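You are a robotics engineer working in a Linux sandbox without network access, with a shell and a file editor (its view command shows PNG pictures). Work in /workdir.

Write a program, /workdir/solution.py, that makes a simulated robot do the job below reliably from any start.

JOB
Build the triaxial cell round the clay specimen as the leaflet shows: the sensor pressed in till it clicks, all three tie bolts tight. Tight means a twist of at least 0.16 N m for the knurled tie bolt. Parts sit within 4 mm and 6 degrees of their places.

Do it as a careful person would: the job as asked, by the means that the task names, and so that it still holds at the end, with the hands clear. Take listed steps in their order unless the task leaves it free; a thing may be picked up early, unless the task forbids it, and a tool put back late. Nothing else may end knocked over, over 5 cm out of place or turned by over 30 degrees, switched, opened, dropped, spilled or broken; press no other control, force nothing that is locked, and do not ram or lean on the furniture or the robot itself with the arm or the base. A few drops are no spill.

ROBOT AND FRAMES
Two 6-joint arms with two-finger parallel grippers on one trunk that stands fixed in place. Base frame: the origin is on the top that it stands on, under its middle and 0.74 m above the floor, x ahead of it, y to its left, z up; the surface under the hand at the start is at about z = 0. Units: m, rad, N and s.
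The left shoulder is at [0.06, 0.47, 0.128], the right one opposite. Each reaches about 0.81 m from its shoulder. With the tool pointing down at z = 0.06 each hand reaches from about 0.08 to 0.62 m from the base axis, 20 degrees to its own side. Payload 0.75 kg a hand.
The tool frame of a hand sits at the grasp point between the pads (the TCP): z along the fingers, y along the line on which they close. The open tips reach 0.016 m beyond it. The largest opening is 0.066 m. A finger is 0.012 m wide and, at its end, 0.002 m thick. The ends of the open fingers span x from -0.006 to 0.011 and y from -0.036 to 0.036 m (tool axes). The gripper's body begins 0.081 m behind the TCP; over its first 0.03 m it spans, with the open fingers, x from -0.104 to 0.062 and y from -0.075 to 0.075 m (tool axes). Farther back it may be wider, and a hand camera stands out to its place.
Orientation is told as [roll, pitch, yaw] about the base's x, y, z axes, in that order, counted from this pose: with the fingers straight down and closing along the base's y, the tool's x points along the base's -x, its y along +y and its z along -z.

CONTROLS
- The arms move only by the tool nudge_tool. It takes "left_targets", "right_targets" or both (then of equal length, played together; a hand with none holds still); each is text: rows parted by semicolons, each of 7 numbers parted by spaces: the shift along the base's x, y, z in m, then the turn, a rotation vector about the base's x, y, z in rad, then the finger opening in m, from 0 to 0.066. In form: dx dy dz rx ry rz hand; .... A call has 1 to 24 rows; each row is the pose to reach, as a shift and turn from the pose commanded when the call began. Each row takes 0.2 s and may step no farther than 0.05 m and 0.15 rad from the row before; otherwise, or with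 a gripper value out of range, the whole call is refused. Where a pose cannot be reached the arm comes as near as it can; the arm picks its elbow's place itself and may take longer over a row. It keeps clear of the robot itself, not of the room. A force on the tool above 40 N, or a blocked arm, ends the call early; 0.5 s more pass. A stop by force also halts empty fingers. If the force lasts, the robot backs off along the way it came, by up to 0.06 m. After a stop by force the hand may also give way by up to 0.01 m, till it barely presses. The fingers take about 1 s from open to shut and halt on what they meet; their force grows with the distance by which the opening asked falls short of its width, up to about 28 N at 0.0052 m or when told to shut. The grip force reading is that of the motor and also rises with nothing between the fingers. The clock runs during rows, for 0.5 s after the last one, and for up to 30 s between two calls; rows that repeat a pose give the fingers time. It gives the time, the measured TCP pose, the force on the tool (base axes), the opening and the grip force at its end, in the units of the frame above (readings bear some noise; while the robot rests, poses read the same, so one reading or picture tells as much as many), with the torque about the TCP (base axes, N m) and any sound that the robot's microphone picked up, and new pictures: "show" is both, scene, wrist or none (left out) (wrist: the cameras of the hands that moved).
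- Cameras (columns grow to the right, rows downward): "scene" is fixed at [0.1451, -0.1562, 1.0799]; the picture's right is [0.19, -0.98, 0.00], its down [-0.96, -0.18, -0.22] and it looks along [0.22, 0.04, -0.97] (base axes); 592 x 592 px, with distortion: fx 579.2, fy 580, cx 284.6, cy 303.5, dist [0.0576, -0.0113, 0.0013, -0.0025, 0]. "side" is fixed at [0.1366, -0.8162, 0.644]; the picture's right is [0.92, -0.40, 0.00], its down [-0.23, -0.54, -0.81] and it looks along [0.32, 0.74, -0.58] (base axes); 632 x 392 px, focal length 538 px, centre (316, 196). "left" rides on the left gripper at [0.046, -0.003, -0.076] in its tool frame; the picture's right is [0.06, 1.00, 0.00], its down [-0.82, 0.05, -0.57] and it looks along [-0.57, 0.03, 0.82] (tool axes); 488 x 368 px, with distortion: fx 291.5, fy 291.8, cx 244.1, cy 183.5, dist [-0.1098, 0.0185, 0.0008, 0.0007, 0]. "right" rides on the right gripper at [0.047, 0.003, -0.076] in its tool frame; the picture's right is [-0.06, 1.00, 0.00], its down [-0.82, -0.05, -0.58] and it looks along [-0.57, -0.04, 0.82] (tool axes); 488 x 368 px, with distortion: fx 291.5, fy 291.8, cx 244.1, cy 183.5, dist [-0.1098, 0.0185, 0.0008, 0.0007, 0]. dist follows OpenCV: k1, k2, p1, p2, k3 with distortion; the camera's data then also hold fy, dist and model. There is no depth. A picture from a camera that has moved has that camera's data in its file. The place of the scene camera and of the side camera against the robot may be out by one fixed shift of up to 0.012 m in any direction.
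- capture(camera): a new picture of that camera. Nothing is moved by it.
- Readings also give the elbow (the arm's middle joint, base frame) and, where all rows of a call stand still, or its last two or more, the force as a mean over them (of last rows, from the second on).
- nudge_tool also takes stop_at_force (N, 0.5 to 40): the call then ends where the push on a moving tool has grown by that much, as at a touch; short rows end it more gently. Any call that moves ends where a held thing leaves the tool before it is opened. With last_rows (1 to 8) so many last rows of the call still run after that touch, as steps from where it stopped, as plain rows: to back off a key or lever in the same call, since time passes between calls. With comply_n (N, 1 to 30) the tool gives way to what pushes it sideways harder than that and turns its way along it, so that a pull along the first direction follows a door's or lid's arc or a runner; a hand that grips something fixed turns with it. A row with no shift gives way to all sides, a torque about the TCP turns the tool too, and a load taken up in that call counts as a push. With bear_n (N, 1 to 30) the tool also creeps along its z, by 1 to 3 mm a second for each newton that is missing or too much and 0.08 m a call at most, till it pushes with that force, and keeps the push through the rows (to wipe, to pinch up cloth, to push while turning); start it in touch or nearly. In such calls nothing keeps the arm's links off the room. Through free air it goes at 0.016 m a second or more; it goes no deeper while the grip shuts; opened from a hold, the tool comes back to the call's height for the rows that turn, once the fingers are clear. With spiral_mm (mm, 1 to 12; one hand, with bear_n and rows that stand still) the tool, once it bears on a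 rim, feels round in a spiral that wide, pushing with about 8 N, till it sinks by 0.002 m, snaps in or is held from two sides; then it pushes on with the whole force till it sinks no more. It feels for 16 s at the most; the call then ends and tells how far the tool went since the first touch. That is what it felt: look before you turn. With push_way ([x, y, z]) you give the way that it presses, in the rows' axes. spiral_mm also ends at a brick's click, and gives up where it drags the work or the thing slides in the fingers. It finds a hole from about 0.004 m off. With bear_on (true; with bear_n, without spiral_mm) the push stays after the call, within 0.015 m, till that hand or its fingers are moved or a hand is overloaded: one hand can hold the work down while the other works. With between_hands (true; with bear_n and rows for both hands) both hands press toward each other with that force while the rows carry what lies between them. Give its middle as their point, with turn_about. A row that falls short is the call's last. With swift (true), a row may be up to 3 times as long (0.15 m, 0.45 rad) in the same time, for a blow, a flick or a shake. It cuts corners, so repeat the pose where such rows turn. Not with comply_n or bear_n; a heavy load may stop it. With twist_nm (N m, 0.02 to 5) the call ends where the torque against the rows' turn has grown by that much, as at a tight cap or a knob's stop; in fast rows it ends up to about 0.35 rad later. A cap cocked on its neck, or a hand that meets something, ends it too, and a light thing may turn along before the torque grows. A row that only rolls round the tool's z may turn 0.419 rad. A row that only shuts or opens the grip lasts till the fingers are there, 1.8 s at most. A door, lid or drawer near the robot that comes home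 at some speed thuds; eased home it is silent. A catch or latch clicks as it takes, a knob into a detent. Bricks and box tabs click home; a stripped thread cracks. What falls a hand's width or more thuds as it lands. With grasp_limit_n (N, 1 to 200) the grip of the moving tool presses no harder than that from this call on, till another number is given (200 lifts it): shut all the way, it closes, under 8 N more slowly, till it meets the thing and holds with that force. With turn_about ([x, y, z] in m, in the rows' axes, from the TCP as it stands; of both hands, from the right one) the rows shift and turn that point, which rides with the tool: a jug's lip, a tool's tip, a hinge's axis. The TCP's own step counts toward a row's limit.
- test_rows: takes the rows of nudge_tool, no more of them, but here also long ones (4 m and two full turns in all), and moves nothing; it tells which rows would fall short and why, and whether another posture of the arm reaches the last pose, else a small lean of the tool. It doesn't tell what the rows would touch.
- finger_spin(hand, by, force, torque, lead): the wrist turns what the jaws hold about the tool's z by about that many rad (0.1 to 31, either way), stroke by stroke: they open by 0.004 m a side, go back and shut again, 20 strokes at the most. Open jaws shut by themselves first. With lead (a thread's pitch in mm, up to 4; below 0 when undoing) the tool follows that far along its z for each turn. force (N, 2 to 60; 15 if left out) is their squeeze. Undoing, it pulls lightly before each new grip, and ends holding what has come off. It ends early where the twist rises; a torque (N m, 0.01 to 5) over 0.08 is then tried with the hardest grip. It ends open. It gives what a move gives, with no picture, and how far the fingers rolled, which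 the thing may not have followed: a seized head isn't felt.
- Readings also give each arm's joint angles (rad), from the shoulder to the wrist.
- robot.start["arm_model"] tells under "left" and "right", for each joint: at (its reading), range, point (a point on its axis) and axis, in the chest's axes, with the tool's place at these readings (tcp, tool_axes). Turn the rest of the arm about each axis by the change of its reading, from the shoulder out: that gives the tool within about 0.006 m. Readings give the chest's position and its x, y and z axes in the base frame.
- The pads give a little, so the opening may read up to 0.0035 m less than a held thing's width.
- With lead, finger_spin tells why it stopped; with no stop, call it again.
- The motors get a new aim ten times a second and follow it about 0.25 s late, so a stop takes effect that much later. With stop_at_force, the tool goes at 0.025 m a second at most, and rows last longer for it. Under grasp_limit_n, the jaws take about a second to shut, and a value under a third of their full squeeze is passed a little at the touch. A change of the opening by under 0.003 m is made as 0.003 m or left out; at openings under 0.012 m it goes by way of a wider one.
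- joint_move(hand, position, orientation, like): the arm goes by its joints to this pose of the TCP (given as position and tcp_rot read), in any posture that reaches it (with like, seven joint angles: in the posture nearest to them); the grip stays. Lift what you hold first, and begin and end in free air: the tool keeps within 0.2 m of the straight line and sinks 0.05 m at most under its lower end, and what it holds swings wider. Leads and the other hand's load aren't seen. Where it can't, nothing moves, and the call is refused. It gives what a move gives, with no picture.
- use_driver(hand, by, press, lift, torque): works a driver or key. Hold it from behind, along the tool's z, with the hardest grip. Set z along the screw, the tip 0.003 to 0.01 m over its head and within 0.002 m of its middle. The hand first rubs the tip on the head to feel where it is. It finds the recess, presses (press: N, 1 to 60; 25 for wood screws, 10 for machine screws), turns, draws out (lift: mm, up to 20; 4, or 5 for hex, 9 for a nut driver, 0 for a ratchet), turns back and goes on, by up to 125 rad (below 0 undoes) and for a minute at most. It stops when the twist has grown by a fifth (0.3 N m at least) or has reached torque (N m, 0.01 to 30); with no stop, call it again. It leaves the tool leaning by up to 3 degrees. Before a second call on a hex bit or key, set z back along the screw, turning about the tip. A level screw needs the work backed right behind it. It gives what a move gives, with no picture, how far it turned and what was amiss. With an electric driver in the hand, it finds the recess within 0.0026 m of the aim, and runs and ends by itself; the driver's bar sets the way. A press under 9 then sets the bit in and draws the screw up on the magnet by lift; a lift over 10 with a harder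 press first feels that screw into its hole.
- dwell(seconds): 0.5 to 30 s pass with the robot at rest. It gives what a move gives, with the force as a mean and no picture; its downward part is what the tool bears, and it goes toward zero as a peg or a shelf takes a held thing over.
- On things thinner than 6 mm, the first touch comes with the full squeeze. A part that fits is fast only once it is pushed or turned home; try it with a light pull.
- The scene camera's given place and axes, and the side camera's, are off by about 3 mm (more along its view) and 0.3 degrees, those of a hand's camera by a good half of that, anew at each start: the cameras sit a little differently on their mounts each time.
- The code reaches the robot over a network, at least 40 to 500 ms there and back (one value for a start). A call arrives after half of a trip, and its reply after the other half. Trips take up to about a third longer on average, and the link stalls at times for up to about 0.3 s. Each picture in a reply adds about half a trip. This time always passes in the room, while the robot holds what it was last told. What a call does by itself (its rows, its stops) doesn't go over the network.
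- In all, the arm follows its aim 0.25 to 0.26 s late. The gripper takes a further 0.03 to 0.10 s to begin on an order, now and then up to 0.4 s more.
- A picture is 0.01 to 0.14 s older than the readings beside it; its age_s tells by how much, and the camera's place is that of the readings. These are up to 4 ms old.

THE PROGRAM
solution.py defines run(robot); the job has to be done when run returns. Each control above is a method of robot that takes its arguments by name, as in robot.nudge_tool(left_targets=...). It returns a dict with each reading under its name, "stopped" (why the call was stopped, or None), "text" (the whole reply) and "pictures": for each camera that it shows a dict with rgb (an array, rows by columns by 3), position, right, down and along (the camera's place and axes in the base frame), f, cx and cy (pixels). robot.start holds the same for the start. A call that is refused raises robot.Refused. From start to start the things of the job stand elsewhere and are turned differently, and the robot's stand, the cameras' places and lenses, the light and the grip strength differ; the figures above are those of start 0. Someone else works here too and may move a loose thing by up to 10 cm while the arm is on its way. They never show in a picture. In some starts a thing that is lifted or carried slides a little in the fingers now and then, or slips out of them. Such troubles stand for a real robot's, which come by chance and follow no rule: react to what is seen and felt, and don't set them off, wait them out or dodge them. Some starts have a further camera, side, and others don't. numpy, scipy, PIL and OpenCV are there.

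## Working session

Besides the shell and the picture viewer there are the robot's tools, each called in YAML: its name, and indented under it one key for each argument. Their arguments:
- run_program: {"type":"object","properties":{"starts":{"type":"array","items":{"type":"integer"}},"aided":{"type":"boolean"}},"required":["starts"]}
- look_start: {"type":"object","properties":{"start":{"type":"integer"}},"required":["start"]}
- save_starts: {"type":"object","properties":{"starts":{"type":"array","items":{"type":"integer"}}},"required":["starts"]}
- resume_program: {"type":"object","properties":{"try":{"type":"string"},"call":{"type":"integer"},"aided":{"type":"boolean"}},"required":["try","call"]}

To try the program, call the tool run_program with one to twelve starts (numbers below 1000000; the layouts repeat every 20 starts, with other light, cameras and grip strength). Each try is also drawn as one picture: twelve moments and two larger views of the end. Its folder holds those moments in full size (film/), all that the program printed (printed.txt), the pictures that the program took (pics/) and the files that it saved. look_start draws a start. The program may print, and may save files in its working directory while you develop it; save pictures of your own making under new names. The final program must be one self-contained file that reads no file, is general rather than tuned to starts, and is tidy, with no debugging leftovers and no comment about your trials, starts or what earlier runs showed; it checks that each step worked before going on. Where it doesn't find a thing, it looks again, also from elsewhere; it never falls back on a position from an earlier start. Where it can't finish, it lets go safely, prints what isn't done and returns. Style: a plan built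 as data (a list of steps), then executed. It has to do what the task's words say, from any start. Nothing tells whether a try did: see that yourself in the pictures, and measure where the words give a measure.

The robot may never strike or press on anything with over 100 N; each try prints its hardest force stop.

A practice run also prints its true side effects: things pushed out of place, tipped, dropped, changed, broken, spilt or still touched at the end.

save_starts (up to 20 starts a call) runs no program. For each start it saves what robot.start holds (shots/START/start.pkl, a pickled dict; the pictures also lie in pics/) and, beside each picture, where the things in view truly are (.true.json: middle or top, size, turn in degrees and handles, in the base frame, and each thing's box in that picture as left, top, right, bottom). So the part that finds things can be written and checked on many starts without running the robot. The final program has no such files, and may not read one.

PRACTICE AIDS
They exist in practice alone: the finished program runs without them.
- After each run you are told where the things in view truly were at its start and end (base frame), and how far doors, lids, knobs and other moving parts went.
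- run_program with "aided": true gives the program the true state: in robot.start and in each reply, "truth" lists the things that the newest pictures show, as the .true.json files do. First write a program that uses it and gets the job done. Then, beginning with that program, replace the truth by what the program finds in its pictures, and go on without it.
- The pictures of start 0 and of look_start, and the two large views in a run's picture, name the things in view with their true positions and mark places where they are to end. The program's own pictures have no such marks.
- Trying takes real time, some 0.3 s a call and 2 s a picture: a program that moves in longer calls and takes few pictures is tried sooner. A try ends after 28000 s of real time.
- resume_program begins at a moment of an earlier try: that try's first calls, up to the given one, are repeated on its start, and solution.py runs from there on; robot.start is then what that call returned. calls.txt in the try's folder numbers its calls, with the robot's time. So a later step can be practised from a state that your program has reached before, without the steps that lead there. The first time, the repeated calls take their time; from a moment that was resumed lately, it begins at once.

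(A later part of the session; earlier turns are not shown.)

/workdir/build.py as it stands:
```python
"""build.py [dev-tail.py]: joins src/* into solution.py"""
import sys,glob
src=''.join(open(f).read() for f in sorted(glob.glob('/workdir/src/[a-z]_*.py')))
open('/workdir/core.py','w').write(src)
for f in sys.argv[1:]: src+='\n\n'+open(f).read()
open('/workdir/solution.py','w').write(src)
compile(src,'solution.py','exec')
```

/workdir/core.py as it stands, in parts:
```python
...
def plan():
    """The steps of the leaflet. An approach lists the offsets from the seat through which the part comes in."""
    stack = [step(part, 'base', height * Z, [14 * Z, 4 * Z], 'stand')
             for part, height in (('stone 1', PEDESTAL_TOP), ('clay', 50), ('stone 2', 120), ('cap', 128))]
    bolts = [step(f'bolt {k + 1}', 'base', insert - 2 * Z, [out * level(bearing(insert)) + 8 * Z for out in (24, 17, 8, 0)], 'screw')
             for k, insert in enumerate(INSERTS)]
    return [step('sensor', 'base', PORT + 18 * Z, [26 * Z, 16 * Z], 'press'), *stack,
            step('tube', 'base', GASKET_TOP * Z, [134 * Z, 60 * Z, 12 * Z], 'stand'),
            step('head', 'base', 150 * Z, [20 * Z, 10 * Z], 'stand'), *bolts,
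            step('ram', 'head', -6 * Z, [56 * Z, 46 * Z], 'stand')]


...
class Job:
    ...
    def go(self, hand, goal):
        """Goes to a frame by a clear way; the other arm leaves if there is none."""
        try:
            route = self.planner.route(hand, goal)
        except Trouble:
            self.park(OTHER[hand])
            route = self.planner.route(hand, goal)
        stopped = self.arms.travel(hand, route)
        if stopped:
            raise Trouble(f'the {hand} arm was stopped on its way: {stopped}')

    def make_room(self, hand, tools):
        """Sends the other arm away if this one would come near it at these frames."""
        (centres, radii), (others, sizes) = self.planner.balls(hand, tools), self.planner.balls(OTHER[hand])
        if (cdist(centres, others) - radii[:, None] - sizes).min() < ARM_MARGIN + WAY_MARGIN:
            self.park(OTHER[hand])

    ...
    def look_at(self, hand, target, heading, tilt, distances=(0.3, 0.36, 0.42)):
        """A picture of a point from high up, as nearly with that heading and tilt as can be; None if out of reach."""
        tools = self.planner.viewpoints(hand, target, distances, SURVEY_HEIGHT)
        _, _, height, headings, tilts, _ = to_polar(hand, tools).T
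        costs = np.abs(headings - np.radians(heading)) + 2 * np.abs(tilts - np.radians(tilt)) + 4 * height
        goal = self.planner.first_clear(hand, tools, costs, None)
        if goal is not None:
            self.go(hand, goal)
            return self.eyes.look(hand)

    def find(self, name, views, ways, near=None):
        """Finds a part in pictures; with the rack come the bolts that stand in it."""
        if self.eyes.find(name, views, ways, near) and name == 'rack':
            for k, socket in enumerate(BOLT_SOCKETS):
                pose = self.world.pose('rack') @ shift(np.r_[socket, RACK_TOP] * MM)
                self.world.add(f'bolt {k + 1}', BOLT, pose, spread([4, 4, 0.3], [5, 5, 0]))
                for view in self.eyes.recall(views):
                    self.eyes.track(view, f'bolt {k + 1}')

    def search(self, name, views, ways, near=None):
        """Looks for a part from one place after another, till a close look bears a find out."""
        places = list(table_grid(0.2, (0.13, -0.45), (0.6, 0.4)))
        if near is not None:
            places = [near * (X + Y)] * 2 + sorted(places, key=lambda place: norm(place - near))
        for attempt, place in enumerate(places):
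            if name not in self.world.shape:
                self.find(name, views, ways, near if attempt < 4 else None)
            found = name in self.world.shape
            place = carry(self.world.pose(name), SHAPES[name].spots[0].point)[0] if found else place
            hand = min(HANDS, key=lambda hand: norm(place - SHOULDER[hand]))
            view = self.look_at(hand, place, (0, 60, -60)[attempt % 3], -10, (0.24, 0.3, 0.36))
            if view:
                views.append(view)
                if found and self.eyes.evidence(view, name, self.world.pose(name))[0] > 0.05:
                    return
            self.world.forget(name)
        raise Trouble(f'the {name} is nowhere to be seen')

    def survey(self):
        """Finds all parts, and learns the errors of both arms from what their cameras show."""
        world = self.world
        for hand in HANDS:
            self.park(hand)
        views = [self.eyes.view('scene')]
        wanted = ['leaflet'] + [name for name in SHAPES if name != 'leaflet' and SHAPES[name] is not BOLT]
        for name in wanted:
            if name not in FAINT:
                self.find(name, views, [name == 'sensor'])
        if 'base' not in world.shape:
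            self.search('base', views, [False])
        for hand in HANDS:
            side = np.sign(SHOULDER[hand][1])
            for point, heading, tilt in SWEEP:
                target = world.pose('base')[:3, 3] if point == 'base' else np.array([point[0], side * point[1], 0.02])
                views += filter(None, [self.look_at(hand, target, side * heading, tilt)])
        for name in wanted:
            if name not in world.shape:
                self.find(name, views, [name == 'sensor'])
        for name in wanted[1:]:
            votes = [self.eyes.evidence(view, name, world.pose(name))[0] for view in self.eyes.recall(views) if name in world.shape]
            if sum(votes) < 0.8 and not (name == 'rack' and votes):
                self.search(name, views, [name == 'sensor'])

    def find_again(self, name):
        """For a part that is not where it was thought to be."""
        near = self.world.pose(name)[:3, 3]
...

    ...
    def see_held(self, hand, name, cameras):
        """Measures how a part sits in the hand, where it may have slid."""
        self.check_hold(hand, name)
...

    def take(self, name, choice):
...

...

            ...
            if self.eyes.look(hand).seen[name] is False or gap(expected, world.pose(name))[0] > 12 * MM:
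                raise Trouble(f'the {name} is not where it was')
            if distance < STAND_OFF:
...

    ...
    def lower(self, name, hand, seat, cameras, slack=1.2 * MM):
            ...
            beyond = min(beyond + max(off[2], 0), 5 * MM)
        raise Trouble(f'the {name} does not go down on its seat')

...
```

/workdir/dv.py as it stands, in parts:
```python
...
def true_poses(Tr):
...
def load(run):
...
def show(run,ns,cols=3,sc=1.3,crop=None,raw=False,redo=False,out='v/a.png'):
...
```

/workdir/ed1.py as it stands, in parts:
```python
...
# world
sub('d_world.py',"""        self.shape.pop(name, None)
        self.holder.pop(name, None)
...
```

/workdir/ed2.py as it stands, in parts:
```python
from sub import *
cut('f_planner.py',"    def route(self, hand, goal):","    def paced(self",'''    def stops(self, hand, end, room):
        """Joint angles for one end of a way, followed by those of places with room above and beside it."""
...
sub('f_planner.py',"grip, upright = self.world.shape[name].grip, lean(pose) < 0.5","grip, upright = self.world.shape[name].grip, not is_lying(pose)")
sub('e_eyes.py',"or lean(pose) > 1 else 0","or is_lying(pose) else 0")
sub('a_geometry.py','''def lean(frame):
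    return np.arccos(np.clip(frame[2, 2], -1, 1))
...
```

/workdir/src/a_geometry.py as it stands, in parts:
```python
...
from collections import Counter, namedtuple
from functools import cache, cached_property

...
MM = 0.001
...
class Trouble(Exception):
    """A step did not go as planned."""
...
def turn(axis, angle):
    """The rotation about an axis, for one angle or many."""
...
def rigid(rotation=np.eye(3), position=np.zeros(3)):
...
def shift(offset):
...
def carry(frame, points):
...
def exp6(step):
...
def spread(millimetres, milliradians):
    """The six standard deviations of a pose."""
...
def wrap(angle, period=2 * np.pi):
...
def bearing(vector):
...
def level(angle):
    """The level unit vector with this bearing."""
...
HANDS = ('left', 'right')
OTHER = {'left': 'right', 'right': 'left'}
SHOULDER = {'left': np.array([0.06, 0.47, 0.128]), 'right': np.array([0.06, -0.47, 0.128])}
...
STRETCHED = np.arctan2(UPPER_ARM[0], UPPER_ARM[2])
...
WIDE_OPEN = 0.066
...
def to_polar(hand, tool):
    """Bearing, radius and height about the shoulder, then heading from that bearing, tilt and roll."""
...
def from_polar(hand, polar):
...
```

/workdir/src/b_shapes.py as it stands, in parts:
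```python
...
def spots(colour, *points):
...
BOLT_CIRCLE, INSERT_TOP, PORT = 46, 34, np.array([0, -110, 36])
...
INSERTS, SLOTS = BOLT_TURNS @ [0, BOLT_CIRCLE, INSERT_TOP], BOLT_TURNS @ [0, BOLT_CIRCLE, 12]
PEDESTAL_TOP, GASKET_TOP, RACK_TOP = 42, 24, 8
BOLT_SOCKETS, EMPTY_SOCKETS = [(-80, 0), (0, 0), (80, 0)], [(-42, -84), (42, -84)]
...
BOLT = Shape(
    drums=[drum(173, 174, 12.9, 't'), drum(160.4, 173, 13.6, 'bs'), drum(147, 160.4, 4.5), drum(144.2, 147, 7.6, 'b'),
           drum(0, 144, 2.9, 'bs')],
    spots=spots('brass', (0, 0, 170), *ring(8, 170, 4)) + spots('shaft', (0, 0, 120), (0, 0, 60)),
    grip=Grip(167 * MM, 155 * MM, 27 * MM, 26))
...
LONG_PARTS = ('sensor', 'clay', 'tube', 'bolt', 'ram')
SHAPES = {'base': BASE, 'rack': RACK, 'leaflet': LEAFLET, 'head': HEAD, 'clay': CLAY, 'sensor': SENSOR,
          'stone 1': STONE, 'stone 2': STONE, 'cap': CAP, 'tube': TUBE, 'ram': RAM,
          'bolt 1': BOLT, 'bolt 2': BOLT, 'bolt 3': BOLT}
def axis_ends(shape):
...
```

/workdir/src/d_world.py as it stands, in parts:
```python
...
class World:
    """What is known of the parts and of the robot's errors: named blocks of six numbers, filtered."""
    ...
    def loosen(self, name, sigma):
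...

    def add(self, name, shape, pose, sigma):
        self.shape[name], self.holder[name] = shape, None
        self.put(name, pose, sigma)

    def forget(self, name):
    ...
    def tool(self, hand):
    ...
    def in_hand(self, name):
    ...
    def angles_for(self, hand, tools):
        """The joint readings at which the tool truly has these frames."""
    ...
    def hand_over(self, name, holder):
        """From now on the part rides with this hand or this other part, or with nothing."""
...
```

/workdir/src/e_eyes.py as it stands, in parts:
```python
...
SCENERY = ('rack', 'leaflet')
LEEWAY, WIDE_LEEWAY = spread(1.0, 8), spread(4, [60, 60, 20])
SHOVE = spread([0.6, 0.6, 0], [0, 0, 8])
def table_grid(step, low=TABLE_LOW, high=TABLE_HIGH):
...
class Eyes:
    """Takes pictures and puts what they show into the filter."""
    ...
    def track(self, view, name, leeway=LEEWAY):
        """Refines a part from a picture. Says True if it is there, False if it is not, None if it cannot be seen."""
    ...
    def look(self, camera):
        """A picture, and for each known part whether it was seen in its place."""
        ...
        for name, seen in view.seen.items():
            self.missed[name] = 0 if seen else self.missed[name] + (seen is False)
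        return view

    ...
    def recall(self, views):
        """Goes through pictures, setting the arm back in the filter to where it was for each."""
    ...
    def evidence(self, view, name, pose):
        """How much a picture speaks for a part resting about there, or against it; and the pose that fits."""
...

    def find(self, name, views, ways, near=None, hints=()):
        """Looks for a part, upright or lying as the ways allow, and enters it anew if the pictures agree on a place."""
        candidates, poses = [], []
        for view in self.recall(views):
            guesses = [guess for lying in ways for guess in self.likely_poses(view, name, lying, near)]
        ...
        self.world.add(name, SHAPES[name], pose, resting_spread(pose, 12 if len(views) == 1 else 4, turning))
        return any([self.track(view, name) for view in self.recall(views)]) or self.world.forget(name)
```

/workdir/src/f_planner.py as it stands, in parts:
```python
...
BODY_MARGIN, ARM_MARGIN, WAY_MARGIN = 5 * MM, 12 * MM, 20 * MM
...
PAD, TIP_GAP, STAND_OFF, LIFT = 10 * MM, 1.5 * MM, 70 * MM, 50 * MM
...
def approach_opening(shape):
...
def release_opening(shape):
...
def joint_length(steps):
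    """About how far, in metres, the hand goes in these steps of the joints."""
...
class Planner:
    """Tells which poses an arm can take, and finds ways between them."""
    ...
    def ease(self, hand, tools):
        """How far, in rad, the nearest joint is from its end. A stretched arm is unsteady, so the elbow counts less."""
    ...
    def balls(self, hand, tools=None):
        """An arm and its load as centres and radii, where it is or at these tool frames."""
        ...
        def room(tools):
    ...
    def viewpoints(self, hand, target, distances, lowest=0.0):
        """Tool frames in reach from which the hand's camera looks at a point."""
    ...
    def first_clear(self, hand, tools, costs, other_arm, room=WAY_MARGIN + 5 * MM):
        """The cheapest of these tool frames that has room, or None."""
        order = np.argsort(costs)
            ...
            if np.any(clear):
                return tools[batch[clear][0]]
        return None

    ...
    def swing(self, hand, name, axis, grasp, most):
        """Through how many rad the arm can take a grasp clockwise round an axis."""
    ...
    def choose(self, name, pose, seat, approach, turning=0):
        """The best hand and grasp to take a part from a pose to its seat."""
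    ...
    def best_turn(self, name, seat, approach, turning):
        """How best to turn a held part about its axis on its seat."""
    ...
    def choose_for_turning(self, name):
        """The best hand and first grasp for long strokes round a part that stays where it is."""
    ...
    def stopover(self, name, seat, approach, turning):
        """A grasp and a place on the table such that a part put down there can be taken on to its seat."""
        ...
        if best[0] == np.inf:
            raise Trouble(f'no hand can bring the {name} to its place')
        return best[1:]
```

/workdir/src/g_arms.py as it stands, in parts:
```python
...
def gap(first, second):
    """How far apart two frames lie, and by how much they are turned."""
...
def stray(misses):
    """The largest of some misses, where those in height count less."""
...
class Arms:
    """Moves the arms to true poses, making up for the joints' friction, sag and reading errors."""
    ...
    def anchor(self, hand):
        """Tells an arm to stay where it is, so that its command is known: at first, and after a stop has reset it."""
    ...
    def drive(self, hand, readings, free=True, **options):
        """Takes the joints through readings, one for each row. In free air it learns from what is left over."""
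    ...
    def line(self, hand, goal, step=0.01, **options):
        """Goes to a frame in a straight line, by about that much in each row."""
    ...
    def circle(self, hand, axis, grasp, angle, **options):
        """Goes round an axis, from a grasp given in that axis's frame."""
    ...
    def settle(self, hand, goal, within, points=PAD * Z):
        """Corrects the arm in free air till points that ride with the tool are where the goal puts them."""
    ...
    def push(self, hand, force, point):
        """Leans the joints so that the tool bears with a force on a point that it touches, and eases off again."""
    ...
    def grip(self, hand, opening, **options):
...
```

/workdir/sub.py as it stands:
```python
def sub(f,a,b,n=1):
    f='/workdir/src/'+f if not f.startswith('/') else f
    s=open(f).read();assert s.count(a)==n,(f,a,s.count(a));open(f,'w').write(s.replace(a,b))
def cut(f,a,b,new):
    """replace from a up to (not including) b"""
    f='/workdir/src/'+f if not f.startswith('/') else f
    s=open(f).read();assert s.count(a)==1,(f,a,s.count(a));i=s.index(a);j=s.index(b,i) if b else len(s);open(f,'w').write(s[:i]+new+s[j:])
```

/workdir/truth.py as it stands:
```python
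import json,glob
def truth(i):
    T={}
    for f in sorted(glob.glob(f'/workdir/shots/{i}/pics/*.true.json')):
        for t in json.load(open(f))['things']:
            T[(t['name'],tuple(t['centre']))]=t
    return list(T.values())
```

```bash
cd /workdir; cat > src/h_job.py <<'E'


# ---------------------------------------------------------------- the plan

# The seat is given in the frame of what the part is on; the approach lists the offsets through which it comes in.
Step = namedtuple('Step', 'work part on seat approach')


def plan():
    """The steps of the leaflet. All three bolts are started before the first is made tight."""
    def step(work, part, seat, approach=(), on='base'):
        return Step(work, part, on, shift(seat * MM), np.reshape(approach, (-1, 3)) * MM)

    bolts = [(f'bolt {k + 1}', insert, level(bearing(insert))) for k, insert in enumerate(INSERTS)]
    return [step('press in', 'sensor', PORT + 18 * Z, [26 * Z, 17 * Z]),
            step('stand', 'stone 1', PEDESTAL_TOP * Z, [18 * Z, 8 * Z]),
            step('stand', 'clay', 50 * Z, [18 * Z, 8 * Z]),
            step('stand', 'stone 2', 120 * Z, [18 * Z, 8 * Z]),
            step('stand', 'cap', 128 * Z, [18 * Z, 8 * Z]),
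            step('stand', 'tube', GASKET_TOP * Z, [134 * Z, 60 * Z, 13 * Z]),
            step('stand', 'head', 150 * Z, [22 * Z, 13 * Z]),
            *[step('start', bolt, insert - 4 * Z, [out * outward + 11 * Z for out in (24, 17, 8, 0)])
              for bolt, insert, outward in bolts],
            *[step('tighten', bolt, insert - 10 * Z) for bolt, insert, _ in bolts],
            step('stand', 'ram', -6 * Z, [60 * Z, 49 * Z], on='head')]


# ---------------------------------------------------------------- getting about and searching

# Where each hand looks at first: the point (mirrored for the right hand), the heading and the tilt in degrees.
SWEEP = [('base', 0, 10), ('base', 50, -10), ('base', -50, 0), ((0.48, 0.12), 0, 0), ((0.52, 0.38), 20, 0),
         ((0.28, 0.42), 80, -15), ((0.16, 0.24), -70, -15), ((0.15, 0.05), -20, -10)]
FAINT = ('tube', 'ram')
SURVEY_HEIGHT = 0.23


class Rover:
    """Takes the arms about the table, and keeps track of where the parts are."""

    def __init__(self, robot):
        self.world = World(robot.start)
        self.arms, self.planner = Arms(robot, self.world), Planner(self.world)
        self.eyes = Eyes(self.world, self.arms)

    def travel(self, hand, route):
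        stopped = self.arms.drive(hand, route)
        if stopped:
            raise Trouble(f'the {hand} arm was stopped on its way: {stopped}')

    def park(self, hand):
        goal = from_polar(hand, [0.6 * np.sign(SHOULDER[hand][1]), 0.24, 0.3, 0, 0, 0])
        if gap(self.world.tool(hand), goal)[0] > 0.02:
            self.go(hand, goal, may_park=False)

    def go(self, hand, goal, may_park=True):
        """Goes to a frame by a clear way. If there is none the other arm leaves, and a narrower way will do."""
        try:
            route = self.planner.route(hand, goal)
        except Trouble:
            if may_park:
                self.park(OTHER[hand])
                return self.go(hand, goal, may_park=False)
            route = self.planner.route(hand, goal, 0.4 * WAY_MARGIN)
        self.travel(hand, route)

    def make_room(self, hand, tools):
        """Sends the other arm away if this one would come near it at these frames."""
        (centres, radii), (others, sizes) = self.planner.balls(hand, tools), self.planner.balls(OTHER[hand])
        if (cdist(centres, others) - radii[:, None] - sizes).min() < ARM_MARGIN + WAY_MARGIN:
            self.park(OTHER[hand])

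    def lend_eye(self, hand, target, tools):
        """Has the other hand watch a point from the side, clear of this arm's frames. Gives the cameras to use."""
        helper, planner = OTHER[hand], self.planner
        busy = planner.balls(hand, np.vstack([tools, self.world.tool(hand)[None]]))
        options = planner.viewpoints(helper, target, (0.15, 0.19, 0.24, 0.3))
        sights = (options @ self.world.value[helper, 'lens'])[:, :3, 3] - target
        own = (tools[-1] @ self.world.value[hand, 'lens'])[:3, 3] - target
        alike = (sights @ own / norm(sights, axis=1) / norm(own)) ** 2
        rays = target + np.linspace(0.2, 1, 9)[:, None, None] * sights
        screened = (cdist(rays.reshape(-1, 3), busy[0]) - busy[1]).min(1).reshape(9, len(sights)).min(0) < 12 * MM
        far_from_now = joint_length(self.world.angles_for(helper, options) - self.world.angles[helper])
        costs = (5 * norm(sights, axis=1) + 1.5 * alike + 2 * screened + 0.7 * far_from_now
                 + 1.5 * np.abs(sights[:, 2] / norm(sights, axis=1) - 0.5))
        with suppress(Trouble):
            self.travel(helper, planner.route(helper, planner.first_clear(helper, options, costs, busy)))
            return [hand, helper]
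        self.make_room(hand, tools)
        return [hand]

    def look_at(self, hand, target, heading, tilt, distances=(0.3, 0.36, 0.42)):
        """A picture of a point from high up, as nearly with that heading and tilt as can be; None if out of reach."""
        tools = self.planner.viewpoints(hand, target, distances, SURVEY_HEIGHT)
        _, _, height, headings, tilts, _ = to_polar(hand, tools).T
        costs = np.abs(headings - np.radians(heading)) + 2 * np.abs(tilts - np.radians(tilt)) + 4 * height
        with suppress(Trouble):
            self.go(hand, self.planner.first_clear(hand, tools, costs, None))
            return self.eyes.look(hand)

    def find(self, name, views, ways, hints=()):
        """Finds a part in pictures; with the rack come the bolts that stand in it."""
        if self.eyes.find(name, views, ways, hints) and name == 'rack':
            for k, socket in enumerate(BOLT_SOCKETS):
                pose = self.world.pose('rack') @ shift(np.r_[socket, RACK_TOP] * MM)
                self.world.add(f'bolt {k + 1}', BOLT, pose, spread([4, 4, 0.3], [5, 5, 0]))
                for view in self.eyes.recall(views):
                    self.eyes.track(view, f'bolt {k + 1}')

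    def search(self, name, views, ways, hints=()):
        """Looks for a part from one place after another, first round the hints, till a close look bears a find out."""
        places = list(table_grid(0.2, (0.13, -0.45), (0.6, 0.4)))
        if hints:
            near = hints[0][:3, 3] * (X + Y)
            places = [near, near] + sorted(places, key=lambda place: norm(place - near))
        for attempt, place in enumerate(places):
            if name not in self.world.shape:
                self.find(name, views, ways, hints if attempt < 4 else ())
            found = name in self.world.shape
            place = carry(self.world.pose(name), SHAPES[name].spots[0].point)[0] if found else place
            hand = min(HANDS, key=lambda hand: norm(place - SHOULDER[hand]))
            view = self.look_at(hand, place, (0, 60, -60)[attempt % 3], -10, (0.24, 0.3, 0.36))
            if view:
                views.append(view)
                if found and self.eyes.evidence(view, name, self.world.pose(name))[0] > 0.05:
                    return
            self.world.forget(name)
        raise Trouble(f'the {name} is nowhere to be seen')

    def survey(self):
        """Finds all parts, and learns the errors of both arms from what their cameras show."""
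        world = self.world
        for hand in HANDS:
            self.arms.anchor(hand)
            self.park(hand)
        views = [self.eyes.view('scene')]
        wanted = ['leaflet'] + [name for name in SHAPES if name != 'leaflet' and SHAPES[name] is not BOLT]
        for name in wanted:
            if name not in FAINT:
                self.find(name, views, [name == 'sensor'])
        if 'base' not in world.shape:
            self.search('base', views, [False])
        for hand in HANDS:
            side = np.sign(SHOULDER[hand][1])
            for point, heading, tilt in SWEEP:
                target = world.pose('base')[:3, 3] if point == 'base' else np.array([point[0], side * point[1], 0.02])
                views += filter(None, [self.look_at(hand, target, side * heading, tilt)])
        for name in wanted:
            if name not in world.shape:
                self.find(name, views, [name == 'sensor'])
        for name in wanted[1:]:
            votes = [self.eyes.evidence(view, name, world.pose(name))[0]
                     for view in self.eyes.recall(views) if name in world.shape]
            if sum(votes) < 0.8 and not (name == 'rack' and votes):
                self.search(name, views, [name == 'sensor'])

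    def find_again(self, name, hints=()):
        """For a part that is not where it was thought to be."""
        hints = [self.world.pose(name), *hints]
        self.world.forget(name)
        ways = [False, True] if name.split()[0] in LONG_PARTS else [False]
        self.search(name, [self.eyes.look('scene')], ways, hints)

    def check_table(self):
        """Finds those loose parts again that have gone missing from the pictures."""
        self.eyes.look('scene')
        for name in SHAPES:
            loose = name not in SCENERY and not self.world.holder[name]
            if loose and (name not in self.world.shape or self.eyes.missed[name] > 2):
                self.find_again(name)


# ---------------------------------------------------------------- the job

ATTEMPTS, STROKES = 7, 60
TABLE_APPROACH = np.outer([LIFT, LIFT - 4 * MM], Z)
RUN_IN_TWIST, TIGHT_TWIST = 0.15, 0.22


class Job(Rover):
    """Carries the steps out. Seats are passed on as functions, since each picture refines them."""

    def __init__(self, robot):
        super().__init__(robot)
        self.busy, self.origin = None, {}        # the hand that is round a part; where each part was taken from
        self.works = {'stand': self.stand, 'press in': self.press_in, 'start': self.start, 'tighten': self.tighten}

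    # ---- taking and letting go

    def holds(self, hand, name):
        return abs(self.world.opening[hand] - SHAPES[name].grip.width) < 4 * MM

    def see(self, name, cameras):
        """Looks with these cameras; says whether one of them shows the part."""
        seen = False
        for camera in cameras:
            view = self.eyes.look(camera)
            seen |= bool(view.seen[name] or self.eyes.track(view, name, WIDE_LEEWAY))
        return seen

    def see_held(self, name, cameras):
        """Measures how a part sits in the hand, where it may have slid."""
        if not self.holds(self.world.holder[name], name):
            raise Trouble(f'the {name} has left the hand')
        self.world.loosen(name, spread(0.2, [4, 4, 1]))
        self.see(name, cameras)

    def reach_for(self, name, choice, opening):
        """Brings the open fingers round a part, looking on the way."""
        world, arms, hand, shape = self.world, self.arms, choice.hand, SHAPES[name]
        above_part = axis_ends(shape)[1, 2] - shape.grip.height + 14 * MM

        def backed_off(distance):
            return world.pose(name) @ choice.grasp @ shift(-distance * Z)

        self.make_room(hand, np.array([backed_off(0), backed_off(STAND_OFF), shift(LIFT * Z) @ backed_off(0)]))
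        arms.jaws[hand] = opening
        self.go(hand, backed_off(STAND_OFF))
        self.busy, expected = hand, world.pose(name)
        for distance, then in ((STAND_OFF, above_part), (above_part, 0), (0, None)):
            if self.eyes.look(hand).seen[name] is False or gap(expected, world.pose(name))[0] > 12 * MM:
                raise Trouble(f'the {name} is not where it was')
            if distance < STAND_OFF:
                arms.settle(hand, backed_off(distance), 1.2 * MM)
            if then is not None and arms.line(hand, backed_off(then)):
                raise Trouble(f'the hand was stopped on its way to the {name}')

    def shut(self, hand, name):
        self.arms.grip(hand, 0, grasp_limit_n=SHAPES[name].grip.squeeze)
        if not self.holds(hand, name):
            raise Trouble(f'the fingers have missed the {name}')

    def take(self, step, choice):
        name, hand = step.part, choice.hand
        self.reach_for(name, choice, approach_opening(SHAPES[name]))
        self.shut(hand, name)
        if self.is_near_seat(step):
            self.world.grasp(name, hand)
            self.back_out(step)
        else:
            self.origin[name] = self.world.pose(name)
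            self.world.grasp(name, hand)
            self.arms.line(hand, shift(LIFT * Z) @ self.world.tool(hand), free=False)
        self.see_held(name, [hand])

    def withdraw(self):
        """Draws the open hand back along its fingers, as far as the arm gets."""
        hand, self.busy = self.busy, None
        tools = self.world.tool(hand) @ shift(-np.linspace(0, STAND_OFF, 15)[:, None] * Z)
        self.arms.line(hand, tools[np.cumprod(self.planner.ease(hand, tools[1:]) > -0.02).sum()])
        self.arms.jaws[hand] = WIDE_OPEN

    def let_go(self, name):
        self.arms.grip(self.busy, release_opening(SHAPES[name]))
        self.world.hand_over(name, None)
        self.world.loosen(name, spread(0.7, [12, 12, 5]))
        self.world.loosen('base', SHOVE / 3)
        self.withdraw()

    # ---- bringing a part to a seat

    def seat(self, step):
        """Where a part is to go. A bolt comes in lined up with its slot in the head plate."""
        seat = self.world.pose(step.on) @ step.seat
        if step.work == 'start':
            way = min(carry(inv(seat) @ self.world.pose('head'), SLOTS * MM), key=lambda way: norm(way[:2]))
            seat = seat @ exp6(np.r_[0 * Z, np.cross(Z, way / norm(way))])
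        return seat

    def approach(self, step):
        return step.approach @ self.world.pose(step.on)[:3, :3].T

    def misses(self, name, pose):
        """How far the lower and the upper end of a part are from where a pose has them."""
        ends = axis_ends(SHAPES[name])
        return carry(self.world.pose(name), ends) - carry(pose, ends)

    def is_near_seat(self, step):
        ways = np.vstack([self.approach(step), 0 * Z])
        return norm(self.misses(step.part, self.seat(step))[0] - ways, axis=1).min() < 30 * MM

    def tool_for(self, name, pose):
        return pose @ inv(self.world.value[name])

    def hover(self, name, seat, way, cameras, within=1.2 * MM):
        """Holds a part at an offset from its seat, correcting by what the cameras show."""
        for _ in range(3):
            ends = carry(self.world.value[name], axis_ends(SHAPES[name]))
            self.arms.settle(self.busy, self.tool_for(name, shift(way) @ seat()), within, ends)
            self.see_held(name, cameras)
            miss = stray(self.misses(name, shift(way) @ seat()))
            if miss < 1.2 * within:
                return
        if miss > 3.5 * MM:
            raise Trouble(f'the {name} cannot be held true to its seat')

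    def bring(self, name, seat, approach):
        """Carries a held part through the offsets of its approach. Gives the cameras that watch it there."""
        tools = self.tool_for(name, shift(np.vstack([approach, 0 * Z])) @ seat())
        cameras = self.lend_eye(self.busy, seat()[:3, 3], tools)
        above = shift(12 * MM * Z) @ tools[0]
        self.go(self.busy, above if self.planner.ease(self.busy, above) > 0.02 else tools[0])
        self.see_held(name, cameras)
        if self.eyes.missed['base'] > 2:
            raise Trouble('the base is not where it was')
        for k, way in enumerate(approach):
            self.hover(name, seat, way, cameras, (1.2 if k else 2.5) * MM)
        return cameras

    def lower(self, name, seat, hover, cameras, proud=1.2 * MM):
        """Lowers a part till it stands on its seat. If it lands beside it, it is lifted and lowered anew."""
        beyond = 1.5 * MM
        for attempt in range(8):
            above = self.misses(name, seat())[:, 2].min()
            for height in [*np.arange(above - 14 * MM, 4 * MM, -14 * MM), -beyond]:
                self.arms.line(self.busy, self.tool_for(name, shift(height * Z) @ seat()), 0.005, free=False)
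                if self.misses(name, seat())[:, 2].min() > height + 6 * MM:
                    break
            self.see_held(name, cameras)
            misses = self.misses(name, seat())
            above, centred = misses[:, 2].min(), norm(misses[0, :2]) < (1.4 + 0.2 * attempt) * MM
            if centred and above < proud + 0.3 * beyond:
                return
            if centred and above < proud + 4 * MM and beyond < 4 * MM:
                beyond = min(beyond + above, 5 * MM)
            else:
                self.arms.line(self.busy, shift((hover[2] - above) * Z) @ self.world.tool(self.busy), free=False)
                self.hover(name, seat, hover, cameras)
                beyond = 1.5 * MM
        raise Trouble(f'the {name} does not go down on its seat')

    def back_out(self, step):
        """Takes a held part back through the offsets of its approach."""
        ways = np.vstack([self.approach(step), 0 * Z])
        now = self.misses(step.part, self.seat(step))[0]
        start = self.world.tool(self.busy)
        nearest = norm(ways - now, axis=1).argmin()
        for way in ways[:min(nearest + 1, len(ways) - 1)][::-1]:
            self.arms.line(self.busy, shift(way - ways[nearest] + (ways[nearest] - now) * Z) @ start, 0.007, free=False)

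    def put_down(self, name, spot):
        """Sets a held part down away from the cell."""
        cameras = self.bring(name, lambda: spot, TABLE_APPROACH)
        self.lower(name, lambda: spot, TABLE_APPROACH[-1], cameras, 2 * MM)
        self.let_go(name)
        self.see(name, cameras)

    def fetch(self, step, turning=0):
        """Takes a part, by way of the table if no one grasp will do, and holds it over its seat."""
        name, planner, world = step.part, self.planner, self.world
        task = self.seat(step), self.approach(step), turning
        if not world.in_hand(name) and planner.choose(name, world.pose(name), *task).cost == np.inf:
            choice, spot = planner.stopover(name, *task)
            self.take(step, choice)
            self.put_down(name, spot)
        if not world.in_hand(name):
            choice = planner.choose(name, world.pose(name), *task)
            if choice.cost == np.inf:
                raise Trouble(f'no hand can bring the {name} to its place')
            self.take(step, choice)
        turned = planner.best_turn(name, *task)

        def seat():
            return self.seat(step) @ turned

        return seat, self.bring(name, seat, task[1])

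    def leave_seated(self, name, seat, cameras):
        """Lets go of a part and makes sure that it sits in its place."""
        self.let_go(name)
        if not self.see(name, cameras):
            raise Trouble(f'the {name} is not to be seen on its seat')
        if norm(self.misses(name, seat())[0]) > 2.7 * MM or gap(seat(), self.world.pose(name))[1] > 0.07:
            raise Trouble(f'the {name} does not sit true')
        self.world.hand_over(name, 'base')

    # ---- the kinds of work

    def stand(self, step):
        seat, cameras = self.fetch(step)
        self.lower(step.part, seat, step.approach[-1], cameras)
        self.leave_seated(step.part, seat, cameras)

    def press_in(self, step):
        name, arms = step.part, self.arms
        seat, cameras = self.fetch(step)
        arms.heard = ''
        self.lower(name, seat, step.approach[-1], cameras, 4 * MM)
        for force in (15, 19, 23):
            arms.push(self.busy, -force * Z, self.world.pose(name)[:3, 3])
            self.world.loosen('base', SHOVE)
            self.see_held(name, cameras)
            if 'snap' in arms.heard or 'click' in arms.heard:
                return self.leave_seated(name, seat, cameras)
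        raise Trouble(f'the {name} has not clicked')

    def pin(self, step):
        """A bolt whose thread has caught stands on the axis of its insert."""
        world = self.world
        height = (inv(world.pose('base')) @ world.pose(step.part))[2, 3]
        world.add(step.part, BOLT, shift(step.seat[:3, 3] * (X + Y) + height * Z), spread([0.3, 0.3, 1], [2, 2, 0]), 'base')
        world.loosen('base', SHOVE)
        world.loosen('head', spread([0.5, 0.5, 0.1], [2, 2, 15]))

    def start(self, step):
        """Puts a bolt in and turns it till its thread has caught, which a light pull tells."""
        name, world, arms = step.part, self.world, self.arms
        seat, cameras = self.fetch(step, turning=2)
        hand = self.busy
        for _ in range(3):
            self.lower(name, seat, step.approach[-1], cameras, 1.5 * MM)
            axis, grasp = seat(), inv(seat()) @ world.tool(hand)
            angle = self.planner.swing(hand, name, axis, grasp, 2.5)
            arms.circle(hand, shift(-2 * MM * Z) @ axis, grasp, -angle, free=False)
            before = world.tool(hand)
            arms.line(hand, shift(7 * MM * Z) @ before, 0.003, free=False)
            caught = self.holds(hand, name) and (world.tool(hand) - before)[2, 3] < 3.5 * MM
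            if caught:
                self.pin(step)
                arms.grip(hand, release_opening(BOLT))
            arms.circle(hand, shift(3 * MM * Z) @ axis, rigid(turn(Z, -angle)) @ grasp, angle, free=caught)
            if caught:
                self.withdraw()
                if self.see(name, cameras):
                    return
                raise Trouble(f'the {name} does not stand in its insert')
            self.see_held(name, cameras)
        raise Trouble(f'the thread of the {name} does not catch')

    def tighten(self, step):
        """Runs a bolt down in long strokes. It is tight once it is down and a fresh grip at once meets the full twist."""
        name, world, arms = step.part, self.world, self.arms
        self.pin(step)
        choice = self.planner.choose_for_turning(name)
        hand, grasp, resisted = choice.hand, choice.grasp, False
        arc = self.planner.swing(hand, name, world.pose(name), grasp, 6)
        tools = world.pose(name) @ rigid(turn(Z, np.linspace(-arc, 0, 10))) @ grasp
        cameras = self.lend_eye(hand, carry(world.pose(name), BOLT.grip.floor * Z)[0], tools)
        self.reach_for(name, choice, release_opening(BOLT))
        for _ in range(STROKES):
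            self.shut(hand, name)
            axis, testing = world.pose(name), resisted
            angle = self.planner.swing(hand, name, axis, grasp, 0.6 if testing else 6)
            stopped = arms.circle(hand, axis, grasp, -angle, free=False, twist_nm=TIGHT_TWIST if testing else RUN_IN_TWIST)
            resisted = 'torque' in (stopped or '')
            arms.grip(hand, release_opening(BOLT))
            left = wrap(bearing((inv(axis) @ world.tool(hand))[:3, 1]) - bearing(grasp[:3, 1]) + angle / 2) - angle / 2
            arms.circle(hand, axis, rigid(turn(Z, left)) @ grasp, -left)
            world.loosen(name, spread([0, 0, 0.2 - 0.15 * left], 0))
            world.loosen('base', SHOVE)
            if not self.see(name, cameras):
                raise Trouble(f'the {name} is lost from sight')
            if testing and resisted and self.misses(name, self.seat(step))[0, 2] < 1.3 * MM:
                return self.withdraw()
            arms.settle(hand, world.pose(name) @ grasp, 1.2 * MM)
        raise Trouble(f'the {name} does not get tight')

    # ---- trying again

    def recover(self, step, put_back):
        """After trouble, gets the hand clear. A part that is still held is backed out, and put back if asked."""
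        name, world, hand = step.part, self.world, self.busy
        if world.in_hand(name) and self.holds(hand, name):
            if self.is_near_seat(step):
                self.back_out(step)
            if put_back:
                self.put_down(name, self.origin[name])
            return
        if world.in_hand(name):
            world.hand_over(name, None)
        if hand:
            self.arms.grip(hand, approach_opening(SHAPES[name]))
            self.withdraw()
        if step.work != 'tighten':
            self.find_again(name, [self.origin.get(name, world.pose(name)), self.seat(step)])

    def carry_out(self, step):
        """Says whether the step could be done. If not, the hands end empty."""
        for attempt in range(ATTEMPTS):
            try:
                if attempt:
                    self.recover(step, put_back=attempt % 2 == 0)
                self.check_table()
                self.works[step.work](step)
                return True
            except Trouble as trouble:
                print(f'{step.work} {step.part}: {trouble}')
        with suppress(Trouble):
            self.recover(step, put_back=True)
        return False


def run(robot):
    job, steps = Job(robot), plan()
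    try:
        job.survey()
        while steps and job.carry_out(steps[0]):
            steps.pop(0)
        for hand in HANDS:
            job.park(hand)
    except Trouble as trouble:
        print(trouble)
    print('Not done: ' + ', '.join(f'{step.work} {step.part}' for step in steps) if steps else 'The cell is built.')
E
cat > ed3.py <<'E'
from sub import *
sub('a_geometry.py',"from functools","from contextlib import suppress\nfrom functools")
sub('d_world.py',"""    def add(self, name, shape, pose, sigma):
        self.shape[name], self.holder[name] = shape, None""","""    def add(self, name, shape, pose, sigma, holder=None):
        self.shape[name], self.holder[name] = shape, holder""")
sub('e_eyes.py',"def find(self, name, views, ways, near=None, hints=()):","def find(self, name, views, ways, hints=()):")
sub('e_eyes.py',"""        candidates, poses = [], []
""","""        candidates, poses, near = [], [], hints[0][:3, 3] if hints else None
""")
sub('e_eyes.py',"""        return any([self.track(view, name) for view""","""        self.missed[name] = 0
        return any([self.track(view, name) for view""")
sub('f_planner.py','"""The cheapest of these tool frames that has room, or None."""','"""The cheapest of these tool frames that has room."""')
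sub('f_planner.py',"""                return tools[batch[clear][0]]
        return None""","""                return tools[batch[clear][0]]
        raise Trouble(f'the {hand} hand has no place to look from')""")
E
python3 ed3.py; python3 build.py && python3 -c "import core"
```

```text
(no output)
```

```bash
cd /workdir; cat > ed4.py <<'E'
from sub import *
sub('h_job.py',"axis=1).min() < 30 * MM","axis=1).min() < 40 * MM")
cut('h_job.py',"        if self.is_near_seat(step):\n            self.world.grasp","        self.see_held(name, [hand])","""        if name not in self.origin or not self.is_near_seat(step):
            self.origin[name] = self.world.pose(name)
        self.world.grasp(name, hand)
        if self.is_near_seat(step):
            self.back_out(step)
        else:
            self.arms.line(hand, shift(LIFT * Z) @ self.world.tool(hand), free=False)
""")
cut('h_job.py',"    def leave_seated(self","    def press_in(self",'''    # ---- the kinds of work

    def stand(self, step):
        name = step.part
        seat, cameras = self.fetch(step)
        self.lower(name, seat, step.approach[-1], cameras)
        self.let_go(name)
        if not self.see(name, cameras):
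            raise Trouble(f'the {name} is not to be seen on its seat')
        if norm(self.misses(name, seat())[0]) > 2.7 * MM or gap(seat(), self.world.pose(name))[1] > 0.07:
            raise Trouble(f'the {name} does not sit true')
        self.world.hand_over(name, 'base')

''')
sub('h_job.py',"""                return self.leave_seated(name, seat, cameras)
""","""                self.let_go(name)
                self.see(name, cameras)
                return self.world.hand_over(name, 'base')
""")
sub('h_job.py',"spread([0.3, 0.3, 1], [2, 2, 0])","spread([0.3, 0.3, 2], [2, 2, 0])")
E
python3 ed4.py; python3 build.py
cat > sim.py <<'E'
"""offline kinematic run of the whole plan: sim.py layouts..."""
from dv import *
import sys,types
def fake(i,verbose=False):
    st=pickle.load(open(f'shots/{i}/start.pkl','rb'));job=Job(types.SimpleNamespace(start=st));w,arms=job.world,job.arms
    TP=true_poses(truth(i));job.miss=[n for n in SHAPES if n not in TP];job.out=[];job.rows=0;job.lowest=9
    for n,M in TP.items(): w.add(n,SHAPES[n],M,spread(.01,.01))
    def drive(hand,readings,free=True,twist_nm=None):
        job.rows+=len(readings)+7;job.lowest=min(job.lowest,readings[:,2].min()-STRETCHED)
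        if arms.jaws[hand]: w.opening[hand]=arms.jaws[hand]
        if twist_nm:
            job.rows+=int(38/max(job.arc,.3)*(2*len(readings)+50))*(twist_nm<.2)
            w.value[job.step.part]=job.step.seat;w.angles[hand]=readings[-1];return 'torque'
        if job.step.work=='start' and job.pull: job.pull=False;return
        w.angles[hand]=readings[-1]
    arms.drive=drive;job.pull=False
    c=arms.circle
    def circle(hand,axis,grasp,angle,**k):
        if angle<0 and k.get('twist_nm',0)<.2: job.out.append('arc%.1f'%-angle);job.arc=-angle
        r=c(hand,axis,grasp,angle,**k);job.pull=angle<0 and job.step.work=='start';return r
    arms.circle=circle
    def grip(hand,opening,**k):
        arms.jaws[hand]=opening;w.opening[hand]=opening or SHAPES[job.step.part].grip.width
    arms.grip=grip
    def push(hand,f,p): arms.heard='snap'
    arms.push=push
    job.eyes.look=lambda cam:types.SimpleNamespace(seen={n:True for n in SHAPES})
    r=job.reach_for
    def reach(name,choice,opening):
        job.out.append('%s%.1f/t%.0f'%(choice.hand[0].upper(),choice.cost,np.degrees(to_polar(choice.hand,w.pose(name)@choice.grasp)[4])));r(name,choice,opening)
    job.reach_for=reach
    l=job.lend_eye
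    def lend(*a):
        r=l(*a)
        if len(r)<2: job.out.append('NOEYE')
        return r
    job.lend_eye=lend
    rt=job.planner.route
    def route(hand,goal,margin=WAY_MARGIN):
        if margin<WAY_MARGIN: job.out.append('NARROW')
        return rt(hand,goal,margin)
    job.planner.route=route
    return job
if __name__=='__main__':
  for i in map(int,sys.argv[1:]):
    job=fake(i);t=time.time();job.step=plan()[0]
    for h in HANDS: job.park(h)
    for s in plan():
        job.step=s;job.out.append('|'+s.part[:2])
        if s.part in job.miss:
            job.world.add(s.part,SHAPES[s.part],(job.world.value['head'] if s.on=='head' else np.eye(4))@s.seat,spread(.01,.01),'base');job.out.append('?');continue
        try: job.works[s.work](s)
        except Trouble as e:
            job.out.append('TROUBLE '+str(e));break
    else:
        for h in HANDS: job.park(h)
    print(i,'cpu%.0f rows%.0fs bend%.2f'%(time.time()-t,job.rows*.2,job.lowest),' '.join(job.out),flush=True)
E
(python3 sim.py 0 2 4 6 8 10 12 14 16 18 > v/s0.txt 2>&1 & python3 sim.py 1 3 5 7 9 11 13 15 17 19 > v/s1.txt 2>&1; wait); cat v/s0.txt v/s1.txt
```

```text
0 cpu29 rows1869s bend0.38 |se R1.7/t-30 |st R1.4/t7 |cl L2.0/t52 |st R1.2/t15 |ca L3.8/t45 |tu R1.5/t38 NOEYE |he L2.8/t52 |bo R1.3/t15 arc2.5 |bo R2.4/t30 arc1.4 |bo R1.7/t22 arc2.5 |bo R1.8/t7 arc3.5 |bo R3.3/t30 arc1.6 |bo R2.4/t30 arc2.7 |ra R0.9/t22
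2 cpu31 rows2110s bend0.46 |se R1.7/t-37 |st R1.2/t7 |cl R0.3/t15 |st R1.3/t15 |ca R1.8/t30 |tu L2.3/t52 |he L1.8/t45 |bo R3.1/t38 arc1.4 |bo R2.1/t30 arc1.9 |bo R1.5/t22 arc2.3 |bo R3.9/t45 arc2.1 |bo R2.8/t30 arc2.1 |bo R2.2/t22 arc2.5 |ra R1.1/t30
4 cpu37 rows1515s bend0.45 |se R2.0/t-22 |st R1.6/t15 |cl L0.9/t30 |st R1.3/t-0 |ca R1.9/t-22 |tu R1.0/t22 |he L1.7/t37 |bo R1.8/t15 arc1.7 |bo R1.2/t15 arc2.5 |bo R0.8/t7 arc2.5 |bo R2.6/t30 arc2.9 |bo R1.8/t7 arc3.6 |bo R1.2/t-8 arc5.8 |ra R1.0/t22
6 cpu48 rows13s bend0.74 |se TROUBLE no hand can bring the sensor to its place
8 cpu37 rows1458s bend0.45 |se R2.9/t-15 |st L1.2/t15 |cl L0.4/t15 |st L1.4/t15 |ca L1.9/t-22 |tu L1.2/t30 |he L0.8/t23 |bo R0.8/t8 arc2.5 |bo R1.5/t15 arc2.1 |bo R1.0/t15 arc2.5 |bo R1.4/t7 arc4.2 |bo R2.3/t15 arc2.2 |bo R1.3/t-15 arc5.1 |ra R0.6/t15
10 cpu43 rows1542s bend0.45 |se R1.9/t-22 |st R1.3/t15 |cl L0.9/t30 |st L2.1/t30 |ca R1.6/t7 |tu R0.9/t22 |he L1.6/t37 |bo R1.9/t15 arc1.7 |bo R1.3/t15 arc2.5 |bo R0.9/t7 arc2.5 |bo R2.6/t30 arc2.9 |bo R1.8/t7 arc3.6 |bo R1.2/t-8 arc5.8 |ra R0.6/t15
12 cpu40 rows1636s bend0.44 |se R2.7/t-15 |st R1.3/t15 NOEYE |cl R0.3/t15 |st L1.7/t30 |ca R1.0/t7 |tu L1.7/t37 |he L1.3/t30 |bo R1.9/t15 arc1.7 |bo R1.3/t15 arc2.5 |bo R0.9/t7 arc2.5 |bo R2.6/t30 arc2.8 |bo R2.0/t22 arc2.8 |bo R1.2/t-8 arc5.7 |ra R0.6/t15
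14 cpu48 rows1364s bend0.44 |se R3.4/t30 |st R1.4/t15 |cl L0.3/t15 |st R1.3/t7 |ca L1.0/t8 |tu L0.7/t15 |he L0.5/t15 |bo R1.2/t15 arc2.5 |bo R0.9/t7 arc2.5 |bo R1.9/t22 arc1.9 |bo R1.6/t-8 arc5.1 |bo R1.4/t15 arc4.0 |bo L1.3/t-15 arc5.5 |ra R0.7/t15
16 cpu35 rows1675s bend0.48 |se R1.9/t37 |st R1.4/t-15 |cl R0.8/t30 |st L1.9/t30 |ca L2.0/t30 |tu R0.9/t22 |he L1.5/t37 |bo R2.1/t22 arc2.5 |bo R1.5/t22 arc2.5 |bo R0.9/t7 arc2.5 |bo R2.8/t30 arc2.7 |bo R2.1/t15 arc2.6 |bo R1.3/t-15 arc5.8 |ra R0.8/t22
18 cpu48 rows1253s bend0.65 |se R2.6/t-30 |st R1.5/t-0 |cl R0.1/t7 |st L1.8/t-22 |ca L1.3/t15 |tu L1.1/t30 |he L0.9/t22 |bo R0.9/t7 arc2.5 |bo R1.0/t-8 arc2.5 |bo R0.8/t8 arc2.5 |bo R1.3/t-0 arc5.7 |bo R1.2/t-15 arc5.8 |bo R1.3/t-7 arc4.7 |ra R0.5/t7
1 cpu40 rows2189s bend0.41 |se R1.3/t-8 R1.7/t-31 |st L2.2/t38 |cl R0.5/t22 |st L1.6/t22 |ca R1.7/t22 |tu R1.4/t38 |he L1.1/t30 |bo R3.0/t30 arc1.5 |bo R2.1/t30 arc1.9 |bo R1.3/t15 arc2.5 |bo R3.5/t45 arc2.2 |bo L2.8/t37 arc2.1 |bo R2.0/t22 arc2.7 |ra R1.6/t38
3 cpu39 rows1816s bend0.44 |se R1.8/t7 R1.7/t38 |st R1.1/t7 |cl L1.1/t37 |st L2.3/t37 |ca R1.6/t22 |tu L2.3/t53 |he L1.8/t45 |bo R2.1/t23 arc2.4 |bo R1.5/t22 arc2.3 |bo R0.9/t7 arc2.5 |bo R2.8/t38 arc2.6 |bo R2.3/t22 arc2.5 |bo R1.3/t-15 arc5.7 |ra R0.7/t15
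5 cpu79 rows13s bend0.73 |se TROUBLE no hand can bring the sensor to its place
7 cpu41 rows1898s bend0.47 |se L2.0/t37 |st L1.3/t15 |cl L0.4/t15 |st R1.4/t15 |ca L1.7/t-22 |tu L1.2/t30 |he L0.9/t22 |bo R2.2/t30 arc2.2 |bo R2.2/t30 NARROW arc1.9 |bo R1.2/t7 arc2.5 |bo R2.7/t38 arc2.5 |bo R2.8/t38 arc2.1 |bo R1.4/t-8 arc5.8 |ra R0.9/t22
9 cpu39 rows1694s bend0.43 |se R1.9/t-22 |st R1.3/t15 NOEYE |cl L1.0/t30 |st R1.3/t8 |ca R1.1/t8 |tu L2.2/t45 |he L1.8/t37 |bo R2.3/t30 arc2.5 |bo R1.6/t22 arc2.4 |bo R0.9/t7 arc2.5 |bo R2.9/t30 arc2.5 |bo R2.2/t22 arc2.4 |bo R1.3/t-8 arc5.8 |ra R0.8/t22
11 cpu49 rows1374s bend0.46 |se R0.1/t7 R1.7/t38 |st R1.1/t8 |cl R1.4/t37 |st L1.8/t30 |ca L1.8/t30 |tu L1.7/t38 |he L1.4/t30 |bo R1.4/t7 arc2.5 |bo R1.1/t15 arc2.5 |bo R0.8/t7 arc2.5 |bo R1.5/t-7 arc5.8 |bo R1.6/t15 arc3.3 |bo R1.3/t-7 arc5.8 |ra R0.9/t22
13 cpu53 rows1867s bend0.46 |se R1.0/t15 R2.0/t38 |st R1.0/t7 |cl R0.1/t7 |st R1.6/t-7 |ca L1.4/t15 |tu R1.2/t30 |he L0.9/t22 |bo R2.0/t23 arc2.5 |bo R1.6/t22 arc2.2 |bo R0.9/t-8 arc2.5 |bo R2.7/t38 arc2.9 |bo R2.3/t30 arc2.5 |bo R1.2/t-15 arc5.7 |ra R0.7/t15
15 cpu38 rows1527s bend0.43 |se R1.8/t-30 |st R1.1/t7 |cl L0.2/t7 |st L1.1/t7 |ca L1.1/t7 |tu R0.8/t22 |he L0.7/t15 |bo R2.0/t22 arc2.5 |bo R1.6/t22 arc2.4 |bo R1.0/t7 arc2.5 |bo L2.3/t30 arc2.6 |bo L1.4/t-15 arc5.8 |bo R1.2/t-8 arc5.7 |ra R0.9/t22
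17 cpu46 rows1597s bend0.44 |se R3.5/t-45 |st R1.8/t30 |cl R0.1/t7 |st R1.4/t15 |ca R1.3/t-0 |tu L2.3/t52 |he L1.8/t45 |bo R1.0/t15 arc2.5 |bo R1.9/t22 arc1.7 |bo R1.2/t15 arc2.5 |bo R1.4/t15 arc4.0 |bo R2.7/t30 arc1.9 |bo R1.5/t-7 arc5.2 |ra R0.7/t15
19 cpu64 rows12s bend0.79 |se TROUBLE no hand can bring the sensor to its place
```

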